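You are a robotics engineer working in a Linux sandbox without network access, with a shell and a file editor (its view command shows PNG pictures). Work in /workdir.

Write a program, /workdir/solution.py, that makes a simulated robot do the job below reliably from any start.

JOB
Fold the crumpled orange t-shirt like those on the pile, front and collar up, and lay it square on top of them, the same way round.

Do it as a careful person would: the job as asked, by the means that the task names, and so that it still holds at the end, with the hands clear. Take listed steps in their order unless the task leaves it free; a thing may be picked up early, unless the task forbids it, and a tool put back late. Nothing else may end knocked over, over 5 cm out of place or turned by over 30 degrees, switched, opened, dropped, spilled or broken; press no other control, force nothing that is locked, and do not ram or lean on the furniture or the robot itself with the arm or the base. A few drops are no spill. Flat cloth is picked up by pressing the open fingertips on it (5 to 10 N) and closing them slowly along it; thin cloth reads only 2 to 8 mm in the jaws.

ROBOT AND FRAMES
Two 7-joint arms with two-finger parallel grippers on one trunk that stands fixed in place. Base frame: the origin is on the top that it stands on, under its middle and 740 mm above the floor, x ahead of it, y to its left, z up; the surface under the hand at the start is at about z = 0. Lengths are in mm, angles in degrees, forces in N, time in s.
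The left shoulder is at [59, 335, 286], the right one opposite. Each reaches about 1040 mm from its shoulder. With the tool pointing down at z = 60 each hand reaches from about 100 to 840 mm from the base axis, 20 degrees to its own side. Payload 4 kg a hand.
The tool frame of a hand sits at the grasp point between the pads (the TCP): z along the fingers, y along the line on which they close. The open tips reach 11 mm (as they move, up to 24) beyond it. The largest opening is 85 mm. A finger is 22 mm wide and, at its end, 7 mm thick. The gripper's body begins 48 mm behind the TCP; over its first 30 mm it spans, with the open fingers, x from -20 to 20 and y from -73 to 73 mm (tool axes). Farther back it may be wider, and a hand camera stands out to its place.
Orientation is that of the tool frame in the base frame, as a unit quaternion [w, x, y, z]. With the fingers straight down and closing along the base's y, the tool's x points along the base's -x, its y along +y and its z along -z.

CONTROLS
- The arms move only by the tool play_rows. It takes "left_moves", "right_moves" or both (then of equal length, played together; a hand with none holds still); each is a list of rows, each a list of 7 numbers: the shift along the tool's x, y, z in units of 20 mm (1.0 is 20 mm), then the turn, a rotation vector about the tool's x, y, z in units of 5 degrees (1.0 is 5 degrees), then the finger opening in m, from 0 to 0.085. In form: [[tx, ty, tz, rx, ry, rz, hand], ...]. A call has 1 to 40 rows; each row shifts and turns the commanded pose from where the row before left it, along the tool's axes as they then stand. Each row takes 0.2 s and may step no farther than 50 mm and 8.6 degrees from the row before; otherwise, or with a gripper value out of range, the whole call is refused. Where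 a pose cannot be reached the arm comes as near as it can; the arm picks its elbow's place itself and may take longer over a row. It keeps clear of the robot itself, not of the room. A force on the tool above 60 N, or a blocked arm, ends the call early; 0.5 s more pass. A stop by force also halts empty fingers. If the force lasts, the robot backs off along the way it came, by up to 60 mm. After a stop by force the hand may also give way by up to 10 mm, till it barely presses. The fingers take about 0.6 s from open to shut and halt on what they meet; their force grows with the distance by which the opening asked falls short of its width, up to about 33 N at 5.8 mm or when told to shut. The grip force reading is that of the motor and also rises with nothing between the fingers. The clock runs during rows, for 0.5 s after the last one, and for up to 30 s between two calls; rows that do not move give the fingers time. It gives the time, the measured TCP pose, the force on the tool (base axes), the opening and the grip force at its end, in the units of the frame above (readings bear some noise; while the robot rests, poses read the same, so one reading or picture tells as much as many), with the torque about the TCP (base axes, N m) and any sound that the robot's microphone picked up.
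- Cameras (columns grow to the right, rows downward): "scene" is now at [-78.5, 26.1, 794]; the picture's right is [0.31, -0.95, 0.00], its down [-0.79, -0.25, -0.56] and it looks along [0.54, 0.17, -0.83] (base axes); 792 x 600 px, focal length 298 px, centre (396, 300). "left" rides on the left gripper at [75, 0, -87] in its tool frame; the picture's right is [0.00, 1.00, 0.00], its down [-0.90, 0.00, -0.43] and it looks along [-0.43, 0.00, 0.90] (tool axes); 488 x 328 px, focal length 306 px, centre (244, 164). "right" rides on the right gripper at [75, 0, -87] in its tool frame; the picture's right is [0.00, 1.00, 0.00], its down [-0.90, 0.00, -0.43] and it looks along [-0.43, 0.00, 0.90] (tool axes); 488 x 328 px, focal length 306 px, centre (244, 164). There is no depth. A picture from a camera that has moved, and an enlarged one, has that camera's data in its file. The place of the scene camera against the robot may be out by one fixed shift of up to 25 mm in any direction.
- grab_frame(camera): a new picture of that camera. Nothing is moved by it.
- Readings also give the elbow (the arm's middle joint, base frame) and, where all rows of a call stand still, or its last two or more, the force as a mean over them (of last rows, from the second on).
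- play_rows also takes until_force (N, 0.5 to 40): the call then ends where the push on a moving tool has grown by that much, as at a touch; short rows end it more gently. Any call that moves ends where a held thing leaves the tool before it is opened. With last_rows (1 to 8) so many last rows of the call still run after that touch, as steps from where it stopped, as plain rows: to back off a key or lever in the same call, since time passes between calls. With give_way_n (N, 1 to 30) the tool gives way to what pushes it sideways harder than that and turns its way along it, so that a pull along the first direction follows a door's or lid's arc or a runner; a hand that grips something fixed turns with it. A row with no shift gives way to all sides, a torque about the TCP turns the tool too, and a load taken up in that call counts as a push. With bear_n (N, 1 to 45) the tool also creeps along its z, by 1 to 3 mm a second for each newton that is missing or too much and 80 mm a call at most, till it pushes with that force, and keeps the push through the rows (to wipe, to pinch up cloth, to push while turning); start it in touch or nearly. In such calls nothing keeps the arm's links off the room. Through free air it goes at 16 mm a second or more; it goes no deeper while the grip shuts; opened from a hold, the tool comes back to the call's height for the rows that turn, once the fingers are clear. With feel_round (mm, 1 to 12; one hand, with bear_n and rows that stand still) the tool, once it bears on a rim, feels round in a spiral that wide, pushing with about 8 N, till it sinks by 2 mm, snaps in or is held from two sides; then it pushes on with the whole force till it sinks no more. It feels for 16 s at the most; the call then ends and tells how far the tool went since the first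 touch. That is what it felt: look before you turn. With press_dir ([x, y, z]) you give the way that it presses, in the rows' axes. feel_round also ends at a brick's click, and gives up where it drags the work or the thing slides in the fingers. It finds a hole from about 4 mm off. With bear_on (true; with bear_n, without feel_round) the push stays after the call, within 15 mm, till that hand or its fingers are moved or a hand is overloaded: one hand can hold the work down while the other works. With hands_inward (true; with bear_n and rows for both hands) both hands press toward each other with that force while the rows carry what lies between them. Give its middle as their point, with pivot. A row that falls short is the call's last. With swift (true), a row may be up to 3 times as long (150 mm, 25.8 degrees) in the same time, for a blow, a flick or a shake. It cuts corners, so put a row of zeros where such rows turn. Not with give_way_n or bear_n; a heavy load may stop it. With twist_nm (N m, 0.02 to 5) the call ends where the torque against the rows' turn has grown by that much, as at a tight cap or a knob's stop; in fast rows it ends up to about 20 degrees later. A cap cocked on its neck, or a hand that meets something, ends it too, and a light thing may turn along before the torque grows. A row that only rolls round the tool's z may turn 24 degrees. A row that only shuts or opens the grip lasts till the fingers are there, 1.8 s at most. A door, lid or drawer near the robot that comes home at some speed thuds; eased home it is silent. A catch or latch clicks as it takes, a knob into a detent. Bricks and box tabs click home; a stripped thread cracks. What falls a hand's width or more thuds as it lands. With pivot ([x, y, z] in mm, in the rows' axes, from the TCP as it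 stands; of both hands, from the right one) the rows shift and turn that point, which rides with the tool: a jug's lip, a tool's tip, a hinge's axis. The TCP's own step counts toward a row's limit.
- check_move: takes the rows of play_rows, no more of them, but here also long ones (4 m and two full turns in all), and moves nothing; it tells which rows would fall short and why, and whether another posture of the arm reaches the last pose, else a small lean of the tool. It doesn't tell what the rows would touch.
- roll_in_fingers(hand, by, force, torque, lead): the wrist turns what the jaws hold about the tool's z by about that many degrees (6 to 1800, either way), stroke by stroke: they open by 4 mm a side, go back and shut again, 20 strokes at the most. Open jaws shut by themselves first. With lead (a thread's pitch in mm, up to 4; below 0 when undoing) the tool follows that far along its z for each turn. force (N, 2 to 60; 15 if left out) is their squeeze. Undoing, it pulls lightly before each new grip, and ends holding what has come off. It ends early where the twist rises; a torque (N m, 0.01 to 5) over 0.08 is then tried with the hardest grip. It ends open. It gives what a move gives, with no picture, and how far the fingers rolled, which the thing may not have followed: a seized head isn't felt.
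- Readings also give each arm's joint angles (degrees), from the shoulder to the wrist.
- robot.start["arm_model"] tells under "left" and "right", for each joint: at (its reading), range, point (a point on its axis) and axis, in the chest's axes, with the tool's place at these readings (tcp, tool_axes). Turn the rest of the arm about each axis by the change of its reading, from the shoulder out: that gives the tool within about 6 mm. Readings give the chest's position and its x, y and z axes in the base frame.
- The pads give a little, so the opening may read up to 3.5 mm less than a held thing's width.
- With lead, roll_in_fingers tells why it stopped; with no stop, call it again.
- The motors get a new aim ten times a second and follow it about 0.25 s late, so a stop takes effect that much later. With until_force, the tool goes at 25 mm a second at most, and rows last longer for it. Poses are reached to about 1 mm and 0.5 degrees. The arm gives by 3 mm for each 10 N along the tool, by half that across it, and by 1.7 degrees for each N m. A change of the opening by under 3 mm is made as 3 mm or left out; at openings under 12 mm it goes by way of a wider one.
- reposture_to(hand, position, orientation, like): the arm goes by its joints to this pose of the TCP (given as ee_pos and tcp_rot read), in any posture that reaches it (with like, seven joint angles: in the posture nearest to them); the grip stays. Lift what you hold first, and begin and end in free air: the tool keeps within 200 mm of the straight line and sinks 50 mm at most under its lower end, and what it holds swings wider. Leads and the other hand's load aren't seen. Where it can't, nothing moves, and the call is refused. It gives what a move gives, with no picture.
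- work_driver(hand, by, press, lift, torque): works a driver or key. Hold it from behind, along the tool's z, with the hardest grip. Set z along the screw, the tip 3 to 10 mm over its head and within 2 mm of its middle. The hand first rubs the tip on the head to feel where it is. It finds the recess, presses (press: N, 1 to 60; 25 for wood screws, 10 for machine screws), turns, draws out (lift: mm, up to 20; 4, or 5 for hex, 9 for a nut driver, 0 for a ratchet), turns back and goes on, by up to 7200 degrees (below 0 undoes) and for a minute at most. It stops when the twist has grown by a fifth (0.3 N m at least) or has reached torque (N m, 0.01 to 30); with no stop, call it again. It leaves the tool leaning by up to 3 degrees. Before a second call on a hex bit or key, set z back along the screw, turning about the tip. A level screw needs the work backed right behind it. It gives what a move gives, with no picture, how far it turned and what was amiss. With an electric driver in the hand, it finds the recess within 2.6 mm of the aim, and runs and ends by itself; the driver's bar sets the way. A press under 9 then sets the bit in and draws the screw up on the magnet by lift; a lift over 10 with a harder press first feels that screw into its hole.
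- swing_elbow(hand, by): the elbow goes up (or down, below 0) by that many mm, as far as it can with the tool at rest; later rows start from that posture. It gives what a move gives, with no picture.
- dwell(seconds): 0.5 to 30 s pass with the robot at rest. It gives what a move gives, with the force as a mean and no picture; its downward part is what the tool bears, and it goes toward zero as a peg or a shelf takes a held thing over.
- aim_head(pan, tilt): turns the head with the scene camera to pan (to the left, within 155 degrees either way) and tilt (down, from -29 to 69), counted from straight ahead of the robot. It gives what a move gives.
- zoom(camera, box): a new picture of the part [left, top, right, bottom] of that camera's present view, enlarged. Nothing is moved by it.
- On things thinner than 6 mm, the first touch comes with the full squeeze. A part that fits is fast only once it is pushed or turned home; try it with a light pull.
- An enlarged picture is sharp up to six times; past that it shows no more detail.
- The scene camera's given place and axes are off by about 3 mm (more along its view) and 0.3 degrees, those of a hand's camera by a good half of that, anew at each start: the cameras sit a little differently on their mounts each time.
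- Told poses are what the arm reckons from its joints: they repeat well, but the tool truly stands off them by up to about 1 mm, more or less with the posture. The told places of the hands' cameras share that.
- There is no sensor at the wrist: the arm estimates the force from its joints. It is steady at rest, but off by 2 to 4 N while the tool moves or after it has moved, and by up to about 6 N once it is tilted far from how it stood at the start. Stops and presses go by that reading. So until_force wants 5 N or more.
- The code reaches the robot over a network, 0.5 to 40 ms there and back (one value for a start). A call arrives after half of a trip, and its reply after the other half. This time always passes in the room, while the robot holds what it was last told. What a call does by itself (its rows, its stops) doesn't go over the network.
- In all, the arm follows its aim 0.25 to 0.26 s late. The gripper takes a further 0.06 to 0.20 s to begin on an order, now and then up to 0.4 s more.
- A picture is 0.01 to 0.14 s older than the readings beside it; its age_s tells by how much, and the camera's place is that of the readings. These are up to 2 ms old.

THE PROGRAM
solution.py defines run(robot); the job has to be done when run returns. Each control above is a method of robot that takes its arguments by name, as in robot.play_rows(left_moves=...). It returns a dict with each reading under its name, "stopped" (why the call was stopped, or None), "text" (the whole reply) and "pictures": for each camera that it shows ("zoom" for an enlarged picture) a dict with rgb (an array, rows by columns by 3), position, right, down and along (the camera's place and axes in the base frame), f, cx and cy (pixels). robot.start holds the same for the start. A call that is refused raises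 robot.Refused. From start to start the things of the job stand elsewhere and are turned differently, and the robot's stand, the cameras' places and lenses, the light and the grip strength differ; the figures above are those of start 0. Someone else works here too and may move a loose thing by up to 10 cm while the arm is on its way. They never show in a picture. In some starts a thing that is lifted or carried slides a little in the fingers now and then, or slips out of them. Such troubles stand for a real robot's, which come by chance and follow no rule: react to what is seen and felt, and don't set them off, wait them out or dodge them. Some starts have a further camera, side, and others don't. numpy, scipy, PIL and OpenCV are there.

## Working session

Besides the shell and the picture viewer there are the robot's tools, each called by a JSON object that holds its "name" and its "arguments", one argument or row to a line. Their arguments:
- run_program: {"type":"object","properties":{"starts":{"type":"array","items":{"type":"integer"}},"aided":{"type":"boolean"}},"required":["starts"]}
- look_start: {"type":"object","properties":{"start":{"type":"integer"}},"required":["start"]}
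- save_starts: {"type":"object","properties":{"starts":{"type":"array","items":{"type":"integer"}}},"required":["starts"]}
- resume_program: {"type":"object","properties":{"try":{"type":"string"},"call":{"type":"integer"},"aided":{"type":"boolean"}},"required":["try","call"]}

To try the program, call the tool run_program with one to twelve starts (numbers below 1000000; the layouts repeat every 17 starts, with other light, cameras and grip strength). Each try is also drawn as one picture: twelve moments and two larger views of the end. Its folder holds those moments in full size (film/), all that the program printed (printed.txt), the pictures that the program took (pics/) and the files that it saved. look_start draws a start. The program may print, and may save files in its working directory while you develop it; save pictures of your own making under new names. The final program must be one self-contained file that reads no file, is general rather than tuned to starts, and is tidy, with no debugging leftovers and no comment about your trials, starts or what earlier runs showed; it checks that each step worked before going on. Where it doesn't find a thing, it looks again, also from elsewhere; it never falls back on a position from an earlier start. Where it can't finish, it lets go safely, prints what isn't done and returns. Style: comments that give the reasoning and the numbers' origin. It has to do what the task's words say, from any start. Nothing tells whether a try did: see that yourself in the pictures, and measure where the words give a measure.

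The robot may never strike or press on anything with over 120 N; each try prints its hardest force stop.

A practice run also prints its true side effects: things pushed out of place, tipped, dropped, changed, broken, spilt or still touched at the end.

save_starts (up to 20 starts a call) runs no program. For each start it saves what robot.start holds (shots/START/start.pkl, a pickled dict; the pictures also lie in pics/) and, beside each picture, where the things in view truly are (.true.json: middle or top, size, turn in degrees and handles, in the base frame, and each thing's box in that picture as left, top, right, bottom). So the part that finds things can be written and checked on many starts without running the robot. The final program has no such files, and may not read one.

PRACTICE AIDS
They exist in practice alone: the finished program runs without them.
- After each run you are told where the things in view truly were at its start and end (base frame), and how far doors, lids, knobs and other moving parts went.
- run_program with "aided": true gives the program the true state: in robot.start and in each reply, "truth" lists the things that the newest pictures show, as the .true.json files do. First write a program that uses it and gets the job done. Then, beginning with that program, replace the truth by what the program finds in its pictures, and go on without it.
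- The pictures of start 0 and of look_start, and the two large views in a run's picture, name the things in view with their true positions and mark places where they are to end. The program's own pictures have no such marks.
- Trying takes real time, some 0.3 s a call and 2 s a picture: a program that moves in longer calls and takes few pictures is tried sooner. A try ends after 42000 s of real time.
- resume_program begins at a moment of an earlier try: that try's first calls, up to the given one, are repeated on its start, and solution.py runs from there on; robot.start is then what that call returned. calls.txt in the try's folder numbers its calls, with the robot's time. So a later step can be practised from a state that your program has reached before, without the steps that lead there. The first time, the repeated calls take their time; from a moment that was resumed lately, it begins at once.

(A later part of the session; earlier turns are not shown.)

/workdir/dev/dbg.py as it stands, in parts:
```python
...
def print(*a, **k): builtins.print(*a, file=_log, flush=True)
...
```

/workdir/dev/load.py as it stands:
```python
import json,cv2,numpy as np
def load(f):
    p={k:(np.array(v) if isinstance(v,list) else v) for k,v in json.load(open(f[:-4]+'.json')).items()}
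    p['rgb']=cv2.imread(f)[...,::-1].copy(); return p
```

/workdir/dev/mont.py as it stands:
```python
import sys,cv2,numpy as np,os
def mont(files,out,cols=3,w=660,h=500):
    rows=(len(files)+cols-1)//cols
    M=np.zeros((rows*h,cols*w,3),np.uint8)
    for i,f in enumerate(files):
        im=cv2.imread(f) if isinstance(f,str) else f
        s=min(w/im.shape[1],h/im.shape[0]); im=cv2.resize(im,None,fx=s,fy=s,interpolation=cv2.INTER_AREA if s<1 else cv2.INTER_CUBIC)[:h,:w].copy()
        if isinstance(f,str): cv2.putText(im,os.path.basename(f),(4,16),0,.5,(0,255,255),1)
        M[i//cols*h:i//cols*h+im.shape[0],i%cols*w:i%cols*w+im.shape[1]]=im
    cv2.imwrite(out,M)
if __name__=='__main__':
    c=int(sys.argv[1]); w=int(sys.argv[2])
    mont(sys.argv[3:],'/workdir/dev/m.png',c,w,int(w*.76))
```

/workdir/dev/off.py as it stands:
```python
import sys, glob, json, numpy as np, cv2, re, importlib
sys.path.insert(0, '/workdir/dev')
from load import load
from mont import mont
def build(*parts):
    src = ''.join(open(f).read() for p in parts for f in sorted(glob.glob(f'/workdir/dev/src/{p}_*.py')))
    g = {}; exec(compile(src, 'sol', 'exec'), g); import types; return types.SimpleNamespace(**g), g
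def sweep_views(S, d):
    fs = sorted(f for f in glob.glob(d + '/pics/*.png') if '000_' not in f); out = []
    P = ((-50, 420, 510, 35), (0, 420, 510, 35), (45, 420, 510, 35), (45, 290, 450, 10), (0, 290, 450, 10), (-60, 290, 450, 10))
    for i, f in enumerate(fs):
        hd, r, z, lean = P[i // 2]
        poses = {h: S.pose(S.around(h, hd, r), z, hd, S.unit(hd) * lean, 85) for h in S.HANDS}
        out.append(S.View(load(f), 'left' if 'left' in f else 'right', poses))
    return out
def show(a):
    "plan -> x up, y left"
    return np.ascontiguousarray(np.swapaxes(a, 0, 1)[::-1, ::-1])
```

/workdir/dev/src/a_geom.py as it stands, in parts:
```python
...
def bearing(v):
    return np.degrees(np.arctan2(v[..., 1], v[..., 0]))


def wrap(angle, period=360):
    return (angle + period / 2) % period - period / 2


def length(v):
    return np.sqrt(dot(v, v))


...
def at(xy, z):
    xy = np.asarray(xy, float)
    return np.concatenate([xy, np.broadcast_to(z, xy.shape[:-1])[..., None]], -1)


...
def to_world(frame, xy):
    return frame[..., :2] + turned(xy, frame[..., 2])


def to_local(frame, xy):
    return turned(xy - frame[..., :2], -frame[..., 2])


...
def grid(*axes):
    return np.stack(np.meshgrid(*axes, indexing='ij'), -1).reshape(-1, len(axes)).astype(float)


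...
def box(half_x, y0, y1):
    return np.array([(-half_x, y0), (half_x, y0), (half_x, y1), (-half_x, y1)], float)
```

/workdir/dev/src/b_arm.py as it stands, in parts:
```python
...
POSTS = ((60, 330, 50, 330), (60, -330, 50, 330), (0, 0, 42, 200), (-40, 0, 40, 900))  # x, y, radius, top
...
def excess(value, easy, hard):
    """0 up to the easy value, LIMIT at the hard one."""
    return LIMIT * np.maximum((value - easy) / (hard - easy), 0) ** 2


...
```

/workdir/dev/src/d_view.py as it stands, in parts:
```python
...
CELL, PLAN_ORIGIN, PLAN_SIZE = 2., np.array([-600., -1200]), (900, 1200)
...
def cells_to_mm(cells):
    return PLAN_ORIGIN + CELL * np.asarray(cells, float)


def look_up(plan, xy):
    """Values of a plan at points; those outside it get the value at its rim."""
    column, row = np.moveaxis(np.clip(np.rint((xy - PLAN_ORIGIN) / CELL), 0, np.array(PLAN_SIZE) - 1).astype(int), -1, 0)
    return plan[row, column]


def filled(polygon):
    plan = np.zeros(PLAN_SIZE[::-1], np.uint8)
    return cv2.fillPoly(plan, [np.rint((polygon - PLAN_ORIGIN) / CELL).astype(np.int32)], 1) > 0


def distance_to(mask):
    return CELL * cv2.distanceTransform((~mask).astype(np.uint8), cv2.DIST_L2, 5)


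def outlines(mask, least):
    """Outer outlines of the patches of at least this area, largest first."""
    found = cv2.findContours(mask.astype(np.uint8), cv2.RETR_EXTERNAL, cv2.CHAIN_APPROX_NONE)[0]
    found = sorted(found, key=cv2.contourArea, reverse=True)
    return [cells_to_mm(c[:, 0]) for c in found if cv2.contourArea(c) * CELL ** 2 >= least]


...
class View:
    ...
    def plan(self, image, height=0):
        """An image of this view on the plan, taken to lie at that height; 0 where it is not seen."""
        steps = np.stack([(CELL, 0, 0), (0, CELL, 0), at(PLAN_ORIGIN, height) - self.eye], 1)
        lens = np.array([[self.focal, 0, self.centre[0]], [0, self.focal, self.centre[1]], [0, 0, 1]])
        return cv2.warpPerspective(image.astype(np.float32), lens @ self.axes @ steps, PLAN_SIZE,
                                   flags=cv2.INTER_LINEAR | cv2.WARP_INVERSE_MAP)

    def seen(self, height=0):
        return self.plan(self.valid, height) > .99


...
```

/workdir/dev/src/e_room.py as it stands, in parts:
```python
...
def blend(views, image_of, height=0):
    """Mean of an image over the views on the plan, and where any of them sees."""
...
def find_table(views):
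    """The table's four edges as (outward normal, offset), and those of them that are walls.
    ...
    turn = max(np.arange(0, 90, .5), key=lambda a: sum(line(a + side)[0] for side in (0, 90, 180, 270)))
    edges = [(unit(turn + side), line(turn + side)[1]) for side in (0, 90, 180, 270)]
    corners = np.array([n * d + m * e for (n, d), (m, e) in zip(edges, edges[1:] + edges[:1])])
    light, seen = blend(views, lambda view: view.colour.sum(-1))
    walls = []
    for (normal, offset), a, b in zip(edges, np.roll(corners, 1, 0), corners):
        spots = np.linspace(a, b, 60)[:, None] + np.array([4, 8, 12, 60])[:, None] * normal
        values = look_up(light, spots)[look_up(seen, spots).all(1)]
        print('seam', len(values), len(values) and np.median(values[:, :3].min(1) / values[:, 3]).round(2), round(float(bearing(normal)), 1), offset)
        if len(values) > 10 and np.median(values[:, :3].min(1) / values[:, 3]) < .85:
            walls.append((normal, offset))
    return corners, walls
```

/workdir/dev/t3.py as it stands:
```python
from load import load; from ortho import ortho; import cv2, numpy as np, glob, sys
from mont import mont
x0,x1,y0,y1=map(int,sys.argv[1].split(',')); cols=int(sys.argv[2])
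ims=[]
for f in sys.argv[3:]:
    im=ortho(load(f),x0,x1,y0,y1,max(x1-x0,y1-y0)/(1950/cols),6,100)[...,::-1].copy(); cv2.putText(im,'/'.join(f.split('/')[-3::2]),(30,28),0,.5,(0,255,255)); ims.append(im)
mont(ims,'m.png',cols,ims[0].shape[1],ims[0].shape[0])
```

```bash
cd /workdir; ls runs/009_start2 runs/009_start2/pics | tr '\n' ' '; cut -c1-175 runs/009_start2/printed.txt | head -70; grep -h -B1 "held" runs/009_start*/printed.txt | cut -c1-200; grep -h dist runs/009_start*/printed.txt
```

```text
runs/009_start2: calls.txt film film.png pics printed.txt solution.py  runs/009_start2/pics: 000_left.json 000_left.png 000_right.json 000_right.png 000_scene.json 000_scene.png 011_right.json 011_right.png 019_left.json 019_left.png 026_left.json 026_left.png 027_scene.json 027_scene.png 032_right.json 032_right.png 033_scene.json 033_scene.png 040_left.json 040_left.png 041_scene.json 041_scene.png 046_right.json 046_right.png 047_scene.json 047_scene.png V 0
[6s t=7.7] repost  [380, 180, 300] F[1, 1, 1] o85.3 g0 | [453, -516, 357] F[1, 0, 0] o85.3 g0
[12s t=15.4] repost  [380, 180, 300] F[1, 1, 1] o85.3 g0 | [380, -320, 300] F[2, 0, 0] o85.3 g0
[30s t=18.8] play 12  [224, -147, 37] F[0, 0, 2] o60.5 g0 | [380, -320, 300] F[2, 0, 0] o85.3 g0
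[101s t=21.2] play 2  [225, -147, 35] F[-2, 2, 8] o11.2 g21 | [380, -320, 300] F[2, 0, 0] o85.3 g0
[265s t=27.2] play 27  [351, 180, 48] F[-1, 0, 0] o9.2 g18 | [401, -470, 300] F[1, 2, -1] o85.3 g0
[325s t=29.5] play 8  [351, 180, 48] F[-1, 0, 0] o9.2 g18 | [284, -190, 370] F[2, 1, 1] o85.3 g0
   own [[411, -84, 2], [387, -54, 18], [381, 71, 2], [325, 3, 1]] neck [344.0, 207.0, 17.0] open 0.28 top 62.0
dist [271. 237. 113. 179.] take 0
[398s t=32.6] play 10  [351, 180, 48] F[-1, 0, 1] o9.2 g17 | [410, -78, 26] F[0, 1, 0] o45.2 g0
[439s t=34.5] play 2  [351, 180, 48] F[-1, -1, 0] o9.2 g17 | [411, -76, 27] F[0, 2, 7] o2.4 g20
[477s t=36.4] play 5  [350, 180, 128] F[0, 0, -1] o40.1 g0 | [411, -76, 27] F[1, 2, 7] o2.4 g21
[548s t=42.9] play 27  [400, 329, 300] F[0, -1, 1] o85.3 g0 | [348, -322, 45] F[1, -1, -1] o2.4 g21
[568s t=45.0] play 7  [304, 71, 369] F[0, 1, 1] o85.3 g0 | [349, -322, 46] F[2, 0, -1] o2.4 g21
   own [[348, -325, 16], [293, -163, 1], [379, 152, 8], [412, -55, 1]] neck [300.0, 47.0, 3.0] open 0.38 top 44.0
dist [  5. 167. 473. 272.] take 2
[599s t=48.0] play 10  [380, 145, 26] F[1, 0, 0] o45.2 g0 | [349, -322, 46] F[2, 0, -1] o2.4 g21
[622s t=49.5] play 2  [381, 143, 27] F[-1, -1, 6] o3.1 g21 | [349, -322, 46] F[2, 0, -1] o2.4 g20
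[656s t=52.3] play 11  [269, 79, 427] F[-1, 0, 0] o3.1 g21 | [272, -219, 431] F[0, -1, -1] o2.4 g21
[680s t=55.0] play 11  [271, 120, 430] F[-1, 0, 0] o3.1 g21 | [271, -259, 429] F[1, -1, -2] o2.4 g20
held {'right': 0, 'left': 2} span 379.7002633657238
   own [[270, -265, 399], [229, -134, 178], [263, 121, 407], [279, -150, 71]] neck [315.0, 71.0, 194.0] open 0.24 top 420.0
[715s t=59.4] play 19  [552, 116, 35] F[0, 0, 1] o3.1 g20 | [552, -257, 35] F[2, 2, 1] o2.4 g20
[727s t=61.5] play 5  [551, 116, 116] F[0, 2, 0] o40.5 g0 | [552, -258, 116] F[1, -1, -1] o40.5 g0
[729s t=64.0] play 9  [380, 260, 300] F[0, 0, 0] o85.3 g0 | [289, -144, 410] F[0, -2, 2] o84.7 g0
   own [[539, -267, 3], [323, -122, 11], [551, 119, 36], [215, -132, 7]] neck [361.0, 86.0, 2.0] open 0.54 top 39.0
[735s t=67.6] play 13  [547, 114, 26] F[0, 1, 1] o45.6 g0 | [220, -130, 26] F[-2, 0, 3] o44.9 g0
[771s t=70.3] play 2  [547, 112, 27] F[-3, -2, 7] o4.4 g21 | [223, -129, 27] F[3, 2, 9] o2.4 g21
[825s t=74.4] play 17  [269, 131, 425] F[1, -1, 0] o4.4 g21 | [271, -270, 428] F[1, 1, -1] o2.4 g20
[847s t=76.2] play 10 stopped in row 7 (left hand): the force on the tool changed by as much [269, 145, 428] F[1, -3, 0] o4.8 g21 | [271, -286, 429] F[0, 4, 0] o2.4 g21
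held {'left': 2, 'right': 3} span 431.5052027496308
   own [[253, -174, 84], [283, 120, 124], [274, 147, 450], [273, -286, 408]] neck [227.0, -33.0, 426.0] open 0.19 top 450.0
[899s t=80.8] play 20  [550, 145, 35] F[0, -4, 1] o4.8 g20 | [549, -284, 34] F[2, 6, 0] o2.4 g21
[919s t=83.3] play 5  [550, 147, 114] F[-2, 1, 0] o40.8 g0 | [549, -285, 115] F[1, 0, 0] o40.5 g0
[924s t=85.7] play 9  [381, 260, 300] F[0, 1, 1] o85.3 g0 | [287, -146, 409] F[-1, 0, 0] o85.3 g0
   own [[253, -175, 13], [304, 139, 11], [552, 173, 42], [600, -227, 5]] neck [477.0, -10.0, 15.0] open 0.66 top 48.0
[785s t=61.7] play 11  [270, 120, 429] F[1, -1, -1] o4.5 g4 | [270, -259, 430] F[0, -1, -1] o2.5 g34
held {'right': 0, 'left': 2} span 378.80013199575313
--
[933s t=84.1] play 11 stopped in row 11 (left hand): the force on the tool changed by as muc [270, 163, 429] F[0, -3, -1] o3.1 g34 | [271, -303, 430] F[-1, 2, 0] o2.5 g34
held {'left': 2, 'right': 3} span 466.1009118206057
--
[680s t=55.0] play 11  [271, 120, 430] F[-1, 0, 0] o3.1 g21 | [271, -259, 429] F[1, -1, -2] o2.4 g20
held {'right': 0, 'left': 2} span 379.7002633657238
--
[847s t=76.2] play 10 stopped in row 7 (left hand): the force on the tool changed by as much [269, 145, 428] F[1, -3, 0] o4.8 g21 | [271, -286, 429] F[0, 4, 0] o2.4 g21
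held {'left': 2, 'right': 3} span 431.5052027496308
--
[831s t=66.2] play 11  [271, 119, 430] F[1, -1, 0] o3.0 g18 | [269, -259, 430] F[1, -1, 0] o2.7 g9
held {'right': 0, 'left': 2} span 377.6066207046693
--
[1005s t=92.1] play 15 stopped in row 15 (right hand): the force on the tool changed by as mu [270, 168, 429] F[0, -4, 2] o2.3 g22 | [270, -308, 430] F[2, 2, 0] o4.2 g20
held {'left': 2, 'right': 3} span 476.10105019837965
--
[793s t=63.1] play 11  [269, 120, 430] F[0, -1, 0] o2.8 g38 | [269, -258, 430] F[2, 1, -1] o2.5 g28
held {'right': 0, 'left': 2} span 377.90001323101325
--
[959s t=87.2] play 11 stopped in row 8 (right hand): the force on the tool changed by as muc [270, 149, 429] F[-1, -3, 1] o3.2 g35 | [269, -290, 429] F[1, 2, -1] o2.5 g34
held {'left': 2, 'right': 3} span 438.4008211671141
--
[800s t=65.3] play 10  [269, 120, 431] F[0, 0, 0] o2.3 g25 | [270, -260, 430] F[0, -1, -1] o3.1 g22
held {'right': 0, 'left': 2} span 379.80068457020974
--
[976s t=88.8] play 11 stopped in row 10 (left hand): the force on the tool changed by as muc [269, 157, 429] F[2, -5, 0] o3.1 g24 | [270, -296, 430] F[0, 3, 0] o3.5 g28
held {'left': 2, 'right': 3} span 452.70223105259817
--
[840s t=60.2] play 11  [269, 118, 429] F[1, -1, 0] o4.0 g35 | [270, -260, 430] F[0, 3, 0] o2.8 g15
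held {'right': 0, 'left': 2} span 378.0032407268488
--
[1019s t=83.7] play 40 stopped in row 4 (right hand): the force on the tool changed by as muc [334, 63, 298] F[2, -8, -2] o4.0 g35 | [331, -89, 292] F[-1, 9, -1] o5.3 g29
held {'left': 2, 'right': 3} span 152.36187187088507
--
[747s t=59.0] play 11  [270, 120, 431] F[-2, 1, 1] o2.7 g36 | [271, -261, 430] F[1, 1, -1] o3.2 g36
held {'right': 0, 'left': 2} span 380.90378050106034
--
[932s t=83.5] play 11 stopped in row 7 (left hand): the force on the tool changed by as much [271, 146, 428] F[-2, -2, 1] o4.1 g36 | [270, -287, 429] F[1, 3, 0] o2.4 g36
held {'left': 2, 'right': 3} span 433.4011305938183
--
[730s t=59.9] play 11  [268, 121, 430] F[0, 0, 0] o3.2 g8 | [269, -260, 431] F[2, -1, -2] o2.1 g7
held {'right': 0, 'left': 2} span 380.9044630875306
--
[906s t=81.9] play 11 stopped in row 5 (left hand): the force on the tool changed by as much [268, 136, 427] F[1, -7, 0] o4.8 g22 | [271, -277, 430] F[2, 8, -1] o2.9 g16
held {'left': 2, 'right': 3} span 413.22187744600353
--
[723s t=58.9] play 11  [270, 120, 429] F[1, 0, 0] o2.8 g35 | [270, -260, 429] F[0, 1, -1] o2.5 g35
held {'right': 0, 'left': 2} span 380.50052562381563
--
[877s t=81.2] play 13  [271, 169, 429] F[0, -2, 1] o2.8 g35 | [270, -310, 429] F[0, 4, 1] o1.5 g35
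held {'left': 2, 'right': 3} span 478.80052213839537
dist [276. 235.  93. 181.] take 0
dist [  3. 167. 373. 293.] take 2
dist [271. 237. 113. 179.] take 0
dist [  5. 167. 473. 272.] take 2
dist [294. 231.  21. 172.] take 0
dist [  4. 188. 482. 335.] take 2
dist [262. 225.  92. 177.] take 0
dist [  7. 155. 475. 292.] take 2
dist [271. 240. 111. 176.] take 0
dist [  2. 208. 476. 287.] take 2
dist [295. 222.  76. 179.] take 0
dist [  1. 220. 393. 330.] take 2
dist [270. 227. 106. 169.] take 0
dist [  8. 149. 466. 245.] take 2
dist [288. 228.  99. 164.] take 0
dist [  2. 298. 354. 275.] take 2
dist [285. 222.  10. 173.] take 0
dist [  4. 169. 477. 342.] take 2
```

```bash
cd /workdir/dev/src
python3 - <<'E'
s=open('e_room.py').read()
s=s.replace("""        print('seam', len(values), len(values) and np.median(values[:, :3].min(1) / values[:, 3]).round(2), round(float(bearing(normal)), 1), offset)
""","").replace("[:, 3]) < .85:\n            walls.append((normal, offset))","[:, 3]) < .85:\n            walls.append((normal, offset + 8))")
s+='''def rectangle(outline, near):
    """Frame at the centre of the least rectangle round an outline, turned least from `near`; its size."""
    centre, _, angle = cv2.minAreaRect(outline.astype(np.float32))
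    frame = np.array([*centre, near + wrap(angle - near, 90)])
    return frame, np.ptp(to_local(frame, outline), axis=0)


class Pile:
    """The folded shirts: a frame at their middle with y toward the collar, their size and height."""

    def __init__(self, frame, size, top):
        self.frame, self.size, self.top = frame, size, top

    def outline(self, margin=0):
        half = self.size / 2 + margin
        return to_world(self.frame, box(half[0], -half[1], half[1]))


class Room:
    """The table, its walls, and what stands on it apart from the orange shirt."""

    def __init__(self, views):
        self.corners, self.walls = find_table(views)
        self.top = filled(self.corners)
        self.to_edge = distance_to(~self.top) - distance_to(self.top)
        self.things = np.zeros_like(self.top)
        self.note(views)

    def tint(self, view):
        """Colour of each pixel as against the bare table's, whatever the light and the camera's cast."""
        tint = np.log(view.colour[..., ::2] / view.colour[..., 1:2])
        on_table = look_up(self.top, view.ground()) & view.valid & ~view.orange
        if on_table.sum() < 2000:
            return np.zeros_like(tint)
        light = view.colour.sum(-1)
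        return tint - np.median(tint[on_table & (light > np.median(light[on_table]))], 0)

    def note(self, views):
        """Bring the plan of the things up to date where these views see."""
        foreign, seen = blend(views, lambda v: (length(self.tint(v)) > .17) & ~v.shirt(9), 15)
        foreign = cv2.morphologyEx(((foreign > .5) & (self.to_edge > 15)).astype(np.uint8), cv2.MORPH_OPEN, np.ones((7, 7)))
        self.things = np.where(seen, foreign > 0, self.things)
        self.seen = seen
        self.outlines = [cv2.convexHull(o.astype(np.float32))[:, 0] for o in outlines(self.things, 2500)]
        self.to_things = distance_to(np.any([filled(o) for o in self.outlines] + [~self.top & False], 0))

    def cramp(self, cloth, fingers=np.zeros((1, 2))):
        """How tight it is for cloth to lie at these points."""
        to_posts = np.min([length(cloth - (x, y)) - radius for x, y, radius, _ in POSTS[:3]], 0)
        return (excess(look_up(self.to_edge, cloth).min(-1), 45, -5) + excess(to_posts.min(-1), 45, 5)
                + excess(look_up(self.to_things, cloth).min(-1), 70, 15))


'''
open('e_room.py','w').write(s)
s=open('d_view.py').read()
s=s.replace('''    def seen(self, height=0):
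''','''    def ground(self):
        """The point of the table's plane behind each pixel."""
        rays = at(np.moveaxis(np.indices(self.valid.shape)[::-1], 0, -1) - self.centre, self.focal) @ self.axes
        return self.eye[:2] - rays[..., :2] * self.eye[2] / np.minimum(rays[..., 2:], -1)

    def shirt(self, margin=0):
        """The orange cloth with its print, widened by so many pixels."""
        return ndimage.maximum_filter(ndimage.binary_fill_holes(self.orange), 2 * margin + 1)

    def seen(self, height=0):
''')
open('d_view.py','w').write(s)
E
cd ..; cat > t4.py <<'E'
from off import *
import time
S, g = build('[a-e]')
ims = []; ms = []
for k in (0, 3, 6, 14, 21, 29, 2, 9, 11, 19, 26, 43):
    V = sweep_views(S, f'../runs/018_start{k}'); t=time.time()
    R = S.Room(V); print(k, time.time()-t, [(o.mean(0).round(), S.rectangle(o,0)[1].round()) for o in R.outlines])
    col, seen = S.blend(V, lambda v: np.clip(S.length(R.tint(v))*600,0,255), 15)
    col = cv2.cvtColor(col.astype('u1'), cv2.COLOR_GRAY2BGR)
    for o in R.outlines: cv2.polylines(col, [((o - S.PLAN_ORIGIN) / 2).astype('i')], True, (0, 0, 255), 2)
    ims.append(show(col))
    if k in (26, 43): ms += [np.clip(S.length(R.tint(v))[...,None].repeat(3,2)*600,0,255).astype('u1') for v in V]
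mont(ims, 'm.png', 4, 495, 370); mont(ms, 'm1.png', 6, 330, 225)
E
python3 t4.py
```

```text
0 1.509148120880127 [(array([669., 487.], dtype=float32), array([223., 182.]))]
3 1.4472005367279053 [(array([681., 484.], dtype=float32), array([226., 183.])), (array([-80., 110.], dtype=float32), array([64., 86.])), (array([-325.,   94.], dtype=float32), array([133.,  28.]))]
6 1.46663498878479 [(array([668., 478.], dtype=float32), array([227., 182.])), (array([-317.,   91.], dtype=float32), array([138.,  28.]))]
14 1.476078987121582 [(array([613., 451.], dtype=float32), array([223., 178.]))]
21 1.3972628116607666 [(array([648., 493.], dtype=float32), array([221., 183.]))]
29 1.5610642433166504 [(array([663., 474.], dtype=float32), array([220., 183.])), (array([-311.,   88.], dtype=float32), array([136.,  29.]))]
2 1.5386719703674316 [(array([465., 342.], dtype=float32), array([292., 263.])), (array([ 113., -556.], dtype=float32), array([223., 181.]))]
9 1.4482264518737793 [(array([423., 385.], dtype=float32), array([285., 263.])), (array([  58., -507.], dtype=float32), array([226., 182.]))]
11 1.6222760677337646 [(array([454., 335.], dtype=float32), array([290., 263.])), (array([ 117., -571.], dtype=float32), array([224., 180.]))]
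19 1.6337785720825195 [(array([470., 325.], dtype=float32), array([289., 261.])), (array([ 110., -565.], dtype=float32), array([226., 181.]))]
26 1.536870002746582 [(array([415., 390.], dtype=float32), array([287., 260.])), (array([  58., -521.], dtype=float32), array([228., 178.]))]
43 1.553119421005249 [(array([416., 384.], dtype=float32), array([289., 264.])), (array([  51., -496.], dtype=float32), array([223., 185.]))]
```

View /workdir/dev/m.png

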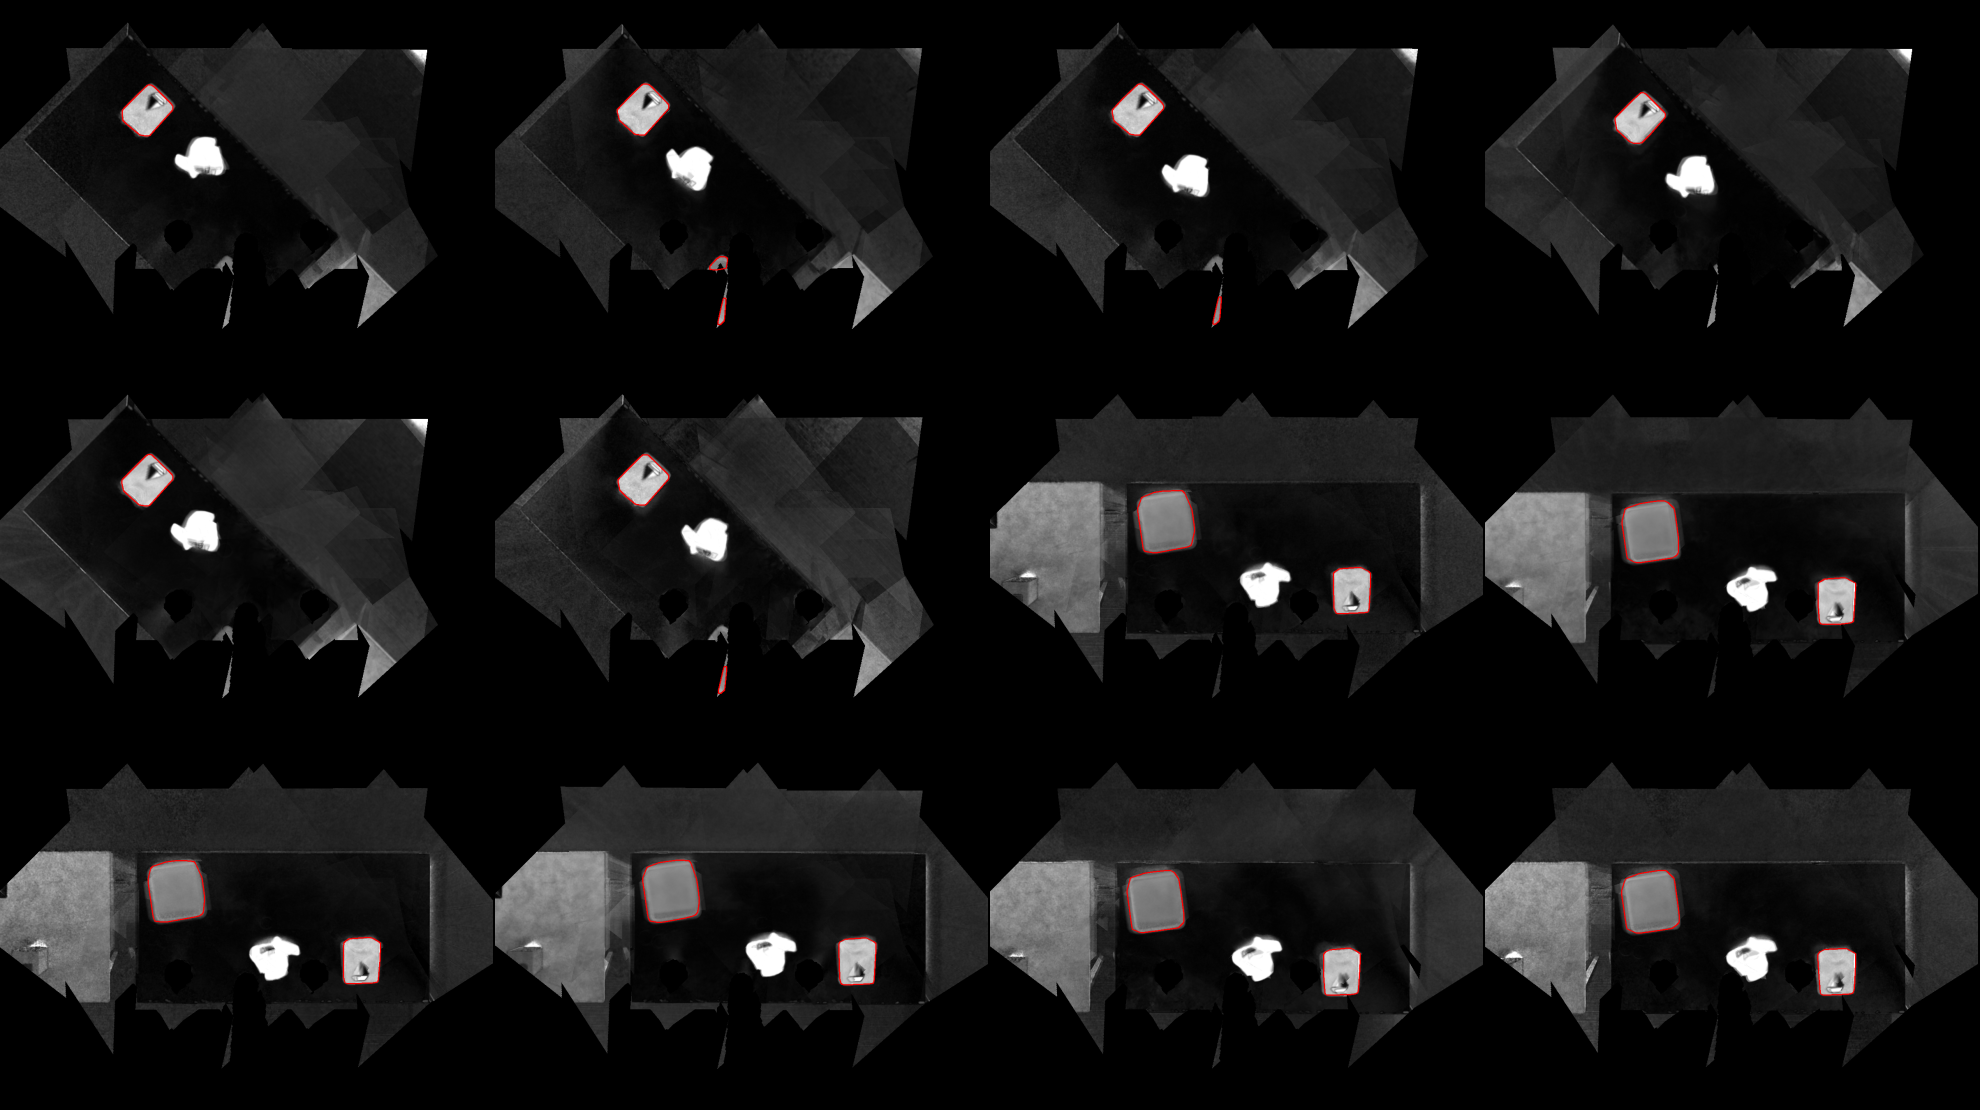

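```bash
cd /workdir/dev/src
python3 - <<'E'
s=open('e_room.py').read()
a=s.index('class Room')
s=s[:a]+'''class Room:
    """The table, its walls, and what stands on it apart from the orange shirt."""

    def __init__(self, views):
        self.corners, self.walls = find_table(views)
        self.top = filled(self.corners)
        self.to_edge = distance_to(~self.top) - distance_to(self.top)
        # What the survey could not see counts as taken, except right round the robot's own posts.
        self.things = np.zeros_like(self.top)
        posts = np.any([filled(box(105, -105, 105) + (x, y)) for x, y, _, _ in POSTS[:3]], 0)
        self.blind = opened(self.top & ~np.any([view.seen() for view in views], 0) & ~posts, 50)
        self.note(views)

    def tint(self, view):
        """Colour of each pixel as against the bare table's, whatever the light and the camera's cast."""
        tint = np.log(view.colour[..., ::2] / view.colour[..., 1:2])
        on_table = look_up(self.top, view.ground()) & view.valid & ~view.orange
        if on_table.sum() < 2000:
            return np.zeros_like(tint)
        light = view.colour.sum(-1)
        return tint - np.median(tint[on_table & (light >= np.median(light[on_table]))], 0)

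    def note(self, views):
        """Bring the plan of the things up to date where these views see.

        The table's own tint varies by 0.05; a pale blue basket differs from it by 0.2.
        """
        foreign, seen = blend(views, lambda v: (length(self.tint(v)) > .13) & ~v.shirt(9), 20)
        self.things = opened(np.where(seen, foreign > .5, self.things) & (self.to_edge > 12), 14)
        self.outlines = [cv2.convexHull(o.astype(np.float32))[:, 0].astype(float) for o in outlines(self.things, 2500)]
        self.to_things = distance_to(np.any([self.blind] + [filled(o) for o in self.outlines], 0))

    def cramp(self, cloth):
        """How tight it is for cloth to lie at these points."""
        to_posts = np.min([length(cloth - (x, y)) - radius for x, y, radius, _ in POSTS[:3]], 0)
        return (excess(look_up(self.to_edge, cloth).min(-1), 45, -5) + excess(to_posts.min(-1), 45, 5)
                + excess(look_up(self.to_things, cloth).min(-1), 70, 15))

    def pile_outline(self):
        """The thing whose size is most like that of a shirt folded in thirds and in half."""
        misfits = [abs(np.log(np.sort(rectangle(o, 0)[1]) / (.58 * 2 * HEM, NECK[1] / 2))).max() for o in self.outlines]
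        return self.outlines[np.argmin(misfits)] if misfits and min(misfits) < .25 else None

    def height_of(self, outline, views):
        """The height at which the pattern on a thing's top falls on the same spots in all views."""
        frame, size = rectangle(outline, 0)
        spots = to_world(frame, grid(*[np.arange(-half, half, 3) for half in size / 2 - 15]))
        tints, heights, scatter = [self.tint(view) for view in views], np.arange(10, 110, 2), []
        for height in heights:
            values, seen = (np.array(part) for part in zip(*[v.sample(t, at(spots, height)) for v, t in zip(views, tints)]))
            count = seen.sum(0)
            mean = (values * seen[..., None]).sum(0) / np.maximum(count, 1)[:, None]
            scatter.append((length(values - mean) ** 2 * seen).sum() / max((count - 1).clip(0).sum(), 1))
        return float(heights[np.argmin(scatter)])

    def measure_pile(self, view, near, top):
        """The top shirt of the pile, from a view that shows all of it; None if it does not."""
        tint = view.plan(self.tint(view), top - 6)        # its rounded rim lies a little below its top
        seen = view.seen(top - 6)
        known = filled(near) & seen & (length(tint) > .13)
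        if known.sum() * CELL ** 2 < 5000:
            return None
        colour = np.median(tint[known], 0)
        same = opened(seen & (length(tint - colour) < length(colour) / 2) & (self.to_edge > 0), 6)
        found = [o for o in outlines(same, 15000) if length(o.mean(0) - near.mean(0)) < 200]
        if not found or look_up(distance_to(~seen), found[0]).min() < 6:
            return None
        frame, size = rectangle(found[0], 0)
        if size[0] > size[1]:
            frame, size = rectangle(found[0], frame[2] + 90)
        # A print sits on the chest, and that lies toward the fold, away from the collar.
        printed = (distance_to(~filled(found[0])) > 8) & ~same
        if printed.sum() * CELL ** 2 < 300:
            return None
        if to_local(frame, cells_to_mm(np.argwhere(printed)[:, ::-1])).mean(0)[1] > 0:
            frame[2] = wrap(frame[2] + 180)
        return Pile(frame, size, top)


'''
open('e_room.py','w').write(s)
s=open('d_view.py').read()
s=s.replace('''    def ground(self):
''','''    def sample(self, image, points):
        """Values of an image at points in the room, and whether the view shows these."""
        slopes = (points - self.eye) @ self.axes.T
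        where = (self.centre + self.focal * slopes[:, :2] / np.maximum(slopes[:, 2:], 1)).astype(np.float32)[None]
        values, shown = (cv2.remap(i.astype(np.float32), where, None, cv2.INTER_LINEAR)[0] for i in (image, self.valid))
        return values, shown > .99

    def ground(self):
''')
s=s.replace('''def outlines(''','''def opened(mask, width):
    """A mask without its parts that are narrower than this."""
    return cv2.morphologyEx(mask.astype(np.uint8), cv2.MORPH_OPEN, np.ones([int(width / CELL) | 1] * 2)) > 0


def outlines(''')
open('d_view.py','w').write(s)
E
cd ..; cat > t4.py <<'E'
from off import *
import time, pickle
S, g = build('[a-e]'); g.update(HEM=160, NECK=(50,428))
ims = []; ms = []
for k in (0, 3, 6, 14, 21, 29, 2, 9, 11, 19, 26, 43):
    V = sweep_views(S, f'../runs/018_start{k}'); t=time.time()
    R = S.Room(V); o = R.pile_outline(); top = R.height_of(o, V); print(k, round(time.time()-t,1), top)
    for v in V:
        p = R.measure_pile(v, o, top)
        if p: print('   ', p.frame.round(1), p.size.round(), 'oblique', (v.eye-S.at(p.frame[:2],42)).round())
E
python3 t4.py
```

```text
0 1.9 42.0
    [650.8 481.5  46.7] [177. 217.] oblique [-166. -153.  592.]
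3 1.9 36.0
    [656.8 479.4  47.5] [178. 219.] oblique [-172. -152.  592.]
6 1.8 42.0
    [653.8 479.5  46.8] [178. 219.] oblique [-171. -152.  591.]
14 1.8 46.0
    [613.2 445.3  47.5] [176. 217.] oblique [-128. -119.  591.]
21 1.7 40.0
    [652.8 483.5  47.5] [178. 219.] oblique [-167. -154.  590.]
29 1.8 42.0
    [652.1 477.7  47.6] [177. 217.] oblique [-170. -150.  593.]
2 1.8 32.0
    [ 129. -553.  -90.] [182. 222.] oblique [104. -76. 519.]
9 1.8 32.0
11 1.9 34.0
    [ 127.1 -554.2  -87.6] [183. 218.] oblique [106. -77. 518.]
19 1.9 38.0
    [ 126. -555.  -90.] [182. 220.] oblique [106. -76. 519.]
26 1.9 40.0
43 2.0 34.0
```

```bash
cd /workdir/dev; ls ../runs/01[01]_start11/pics/*.png | xargs -n1 basename | tr '\n' ' '; python3 t3.py 100,700,-380,260 4 $(ls ../runs/011_start11/pics/*zoom.png | head -2) ../runs/012_start11/pics/062_zoom.png ../runs/012_start11/pics/073_zoom.png ../runs/009_start{2,36,53,9,26,43,11,45}/pics/04[5-7]_right.png
```

```text
049_scene.png 050_right.png 055_left.png 056_scene.png 061_right.png 062_scene.png 063_zoom.png 050_scene.png 051_right.png 056_left.png 057_scene.png 062_right.png 063_scene.png 064_zoom.png 069_scene.png 072_right.png 073_scene.png 074_zoom.png 079_scene.png 082_right.png 083_scene.png 084_zoom.png 
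```

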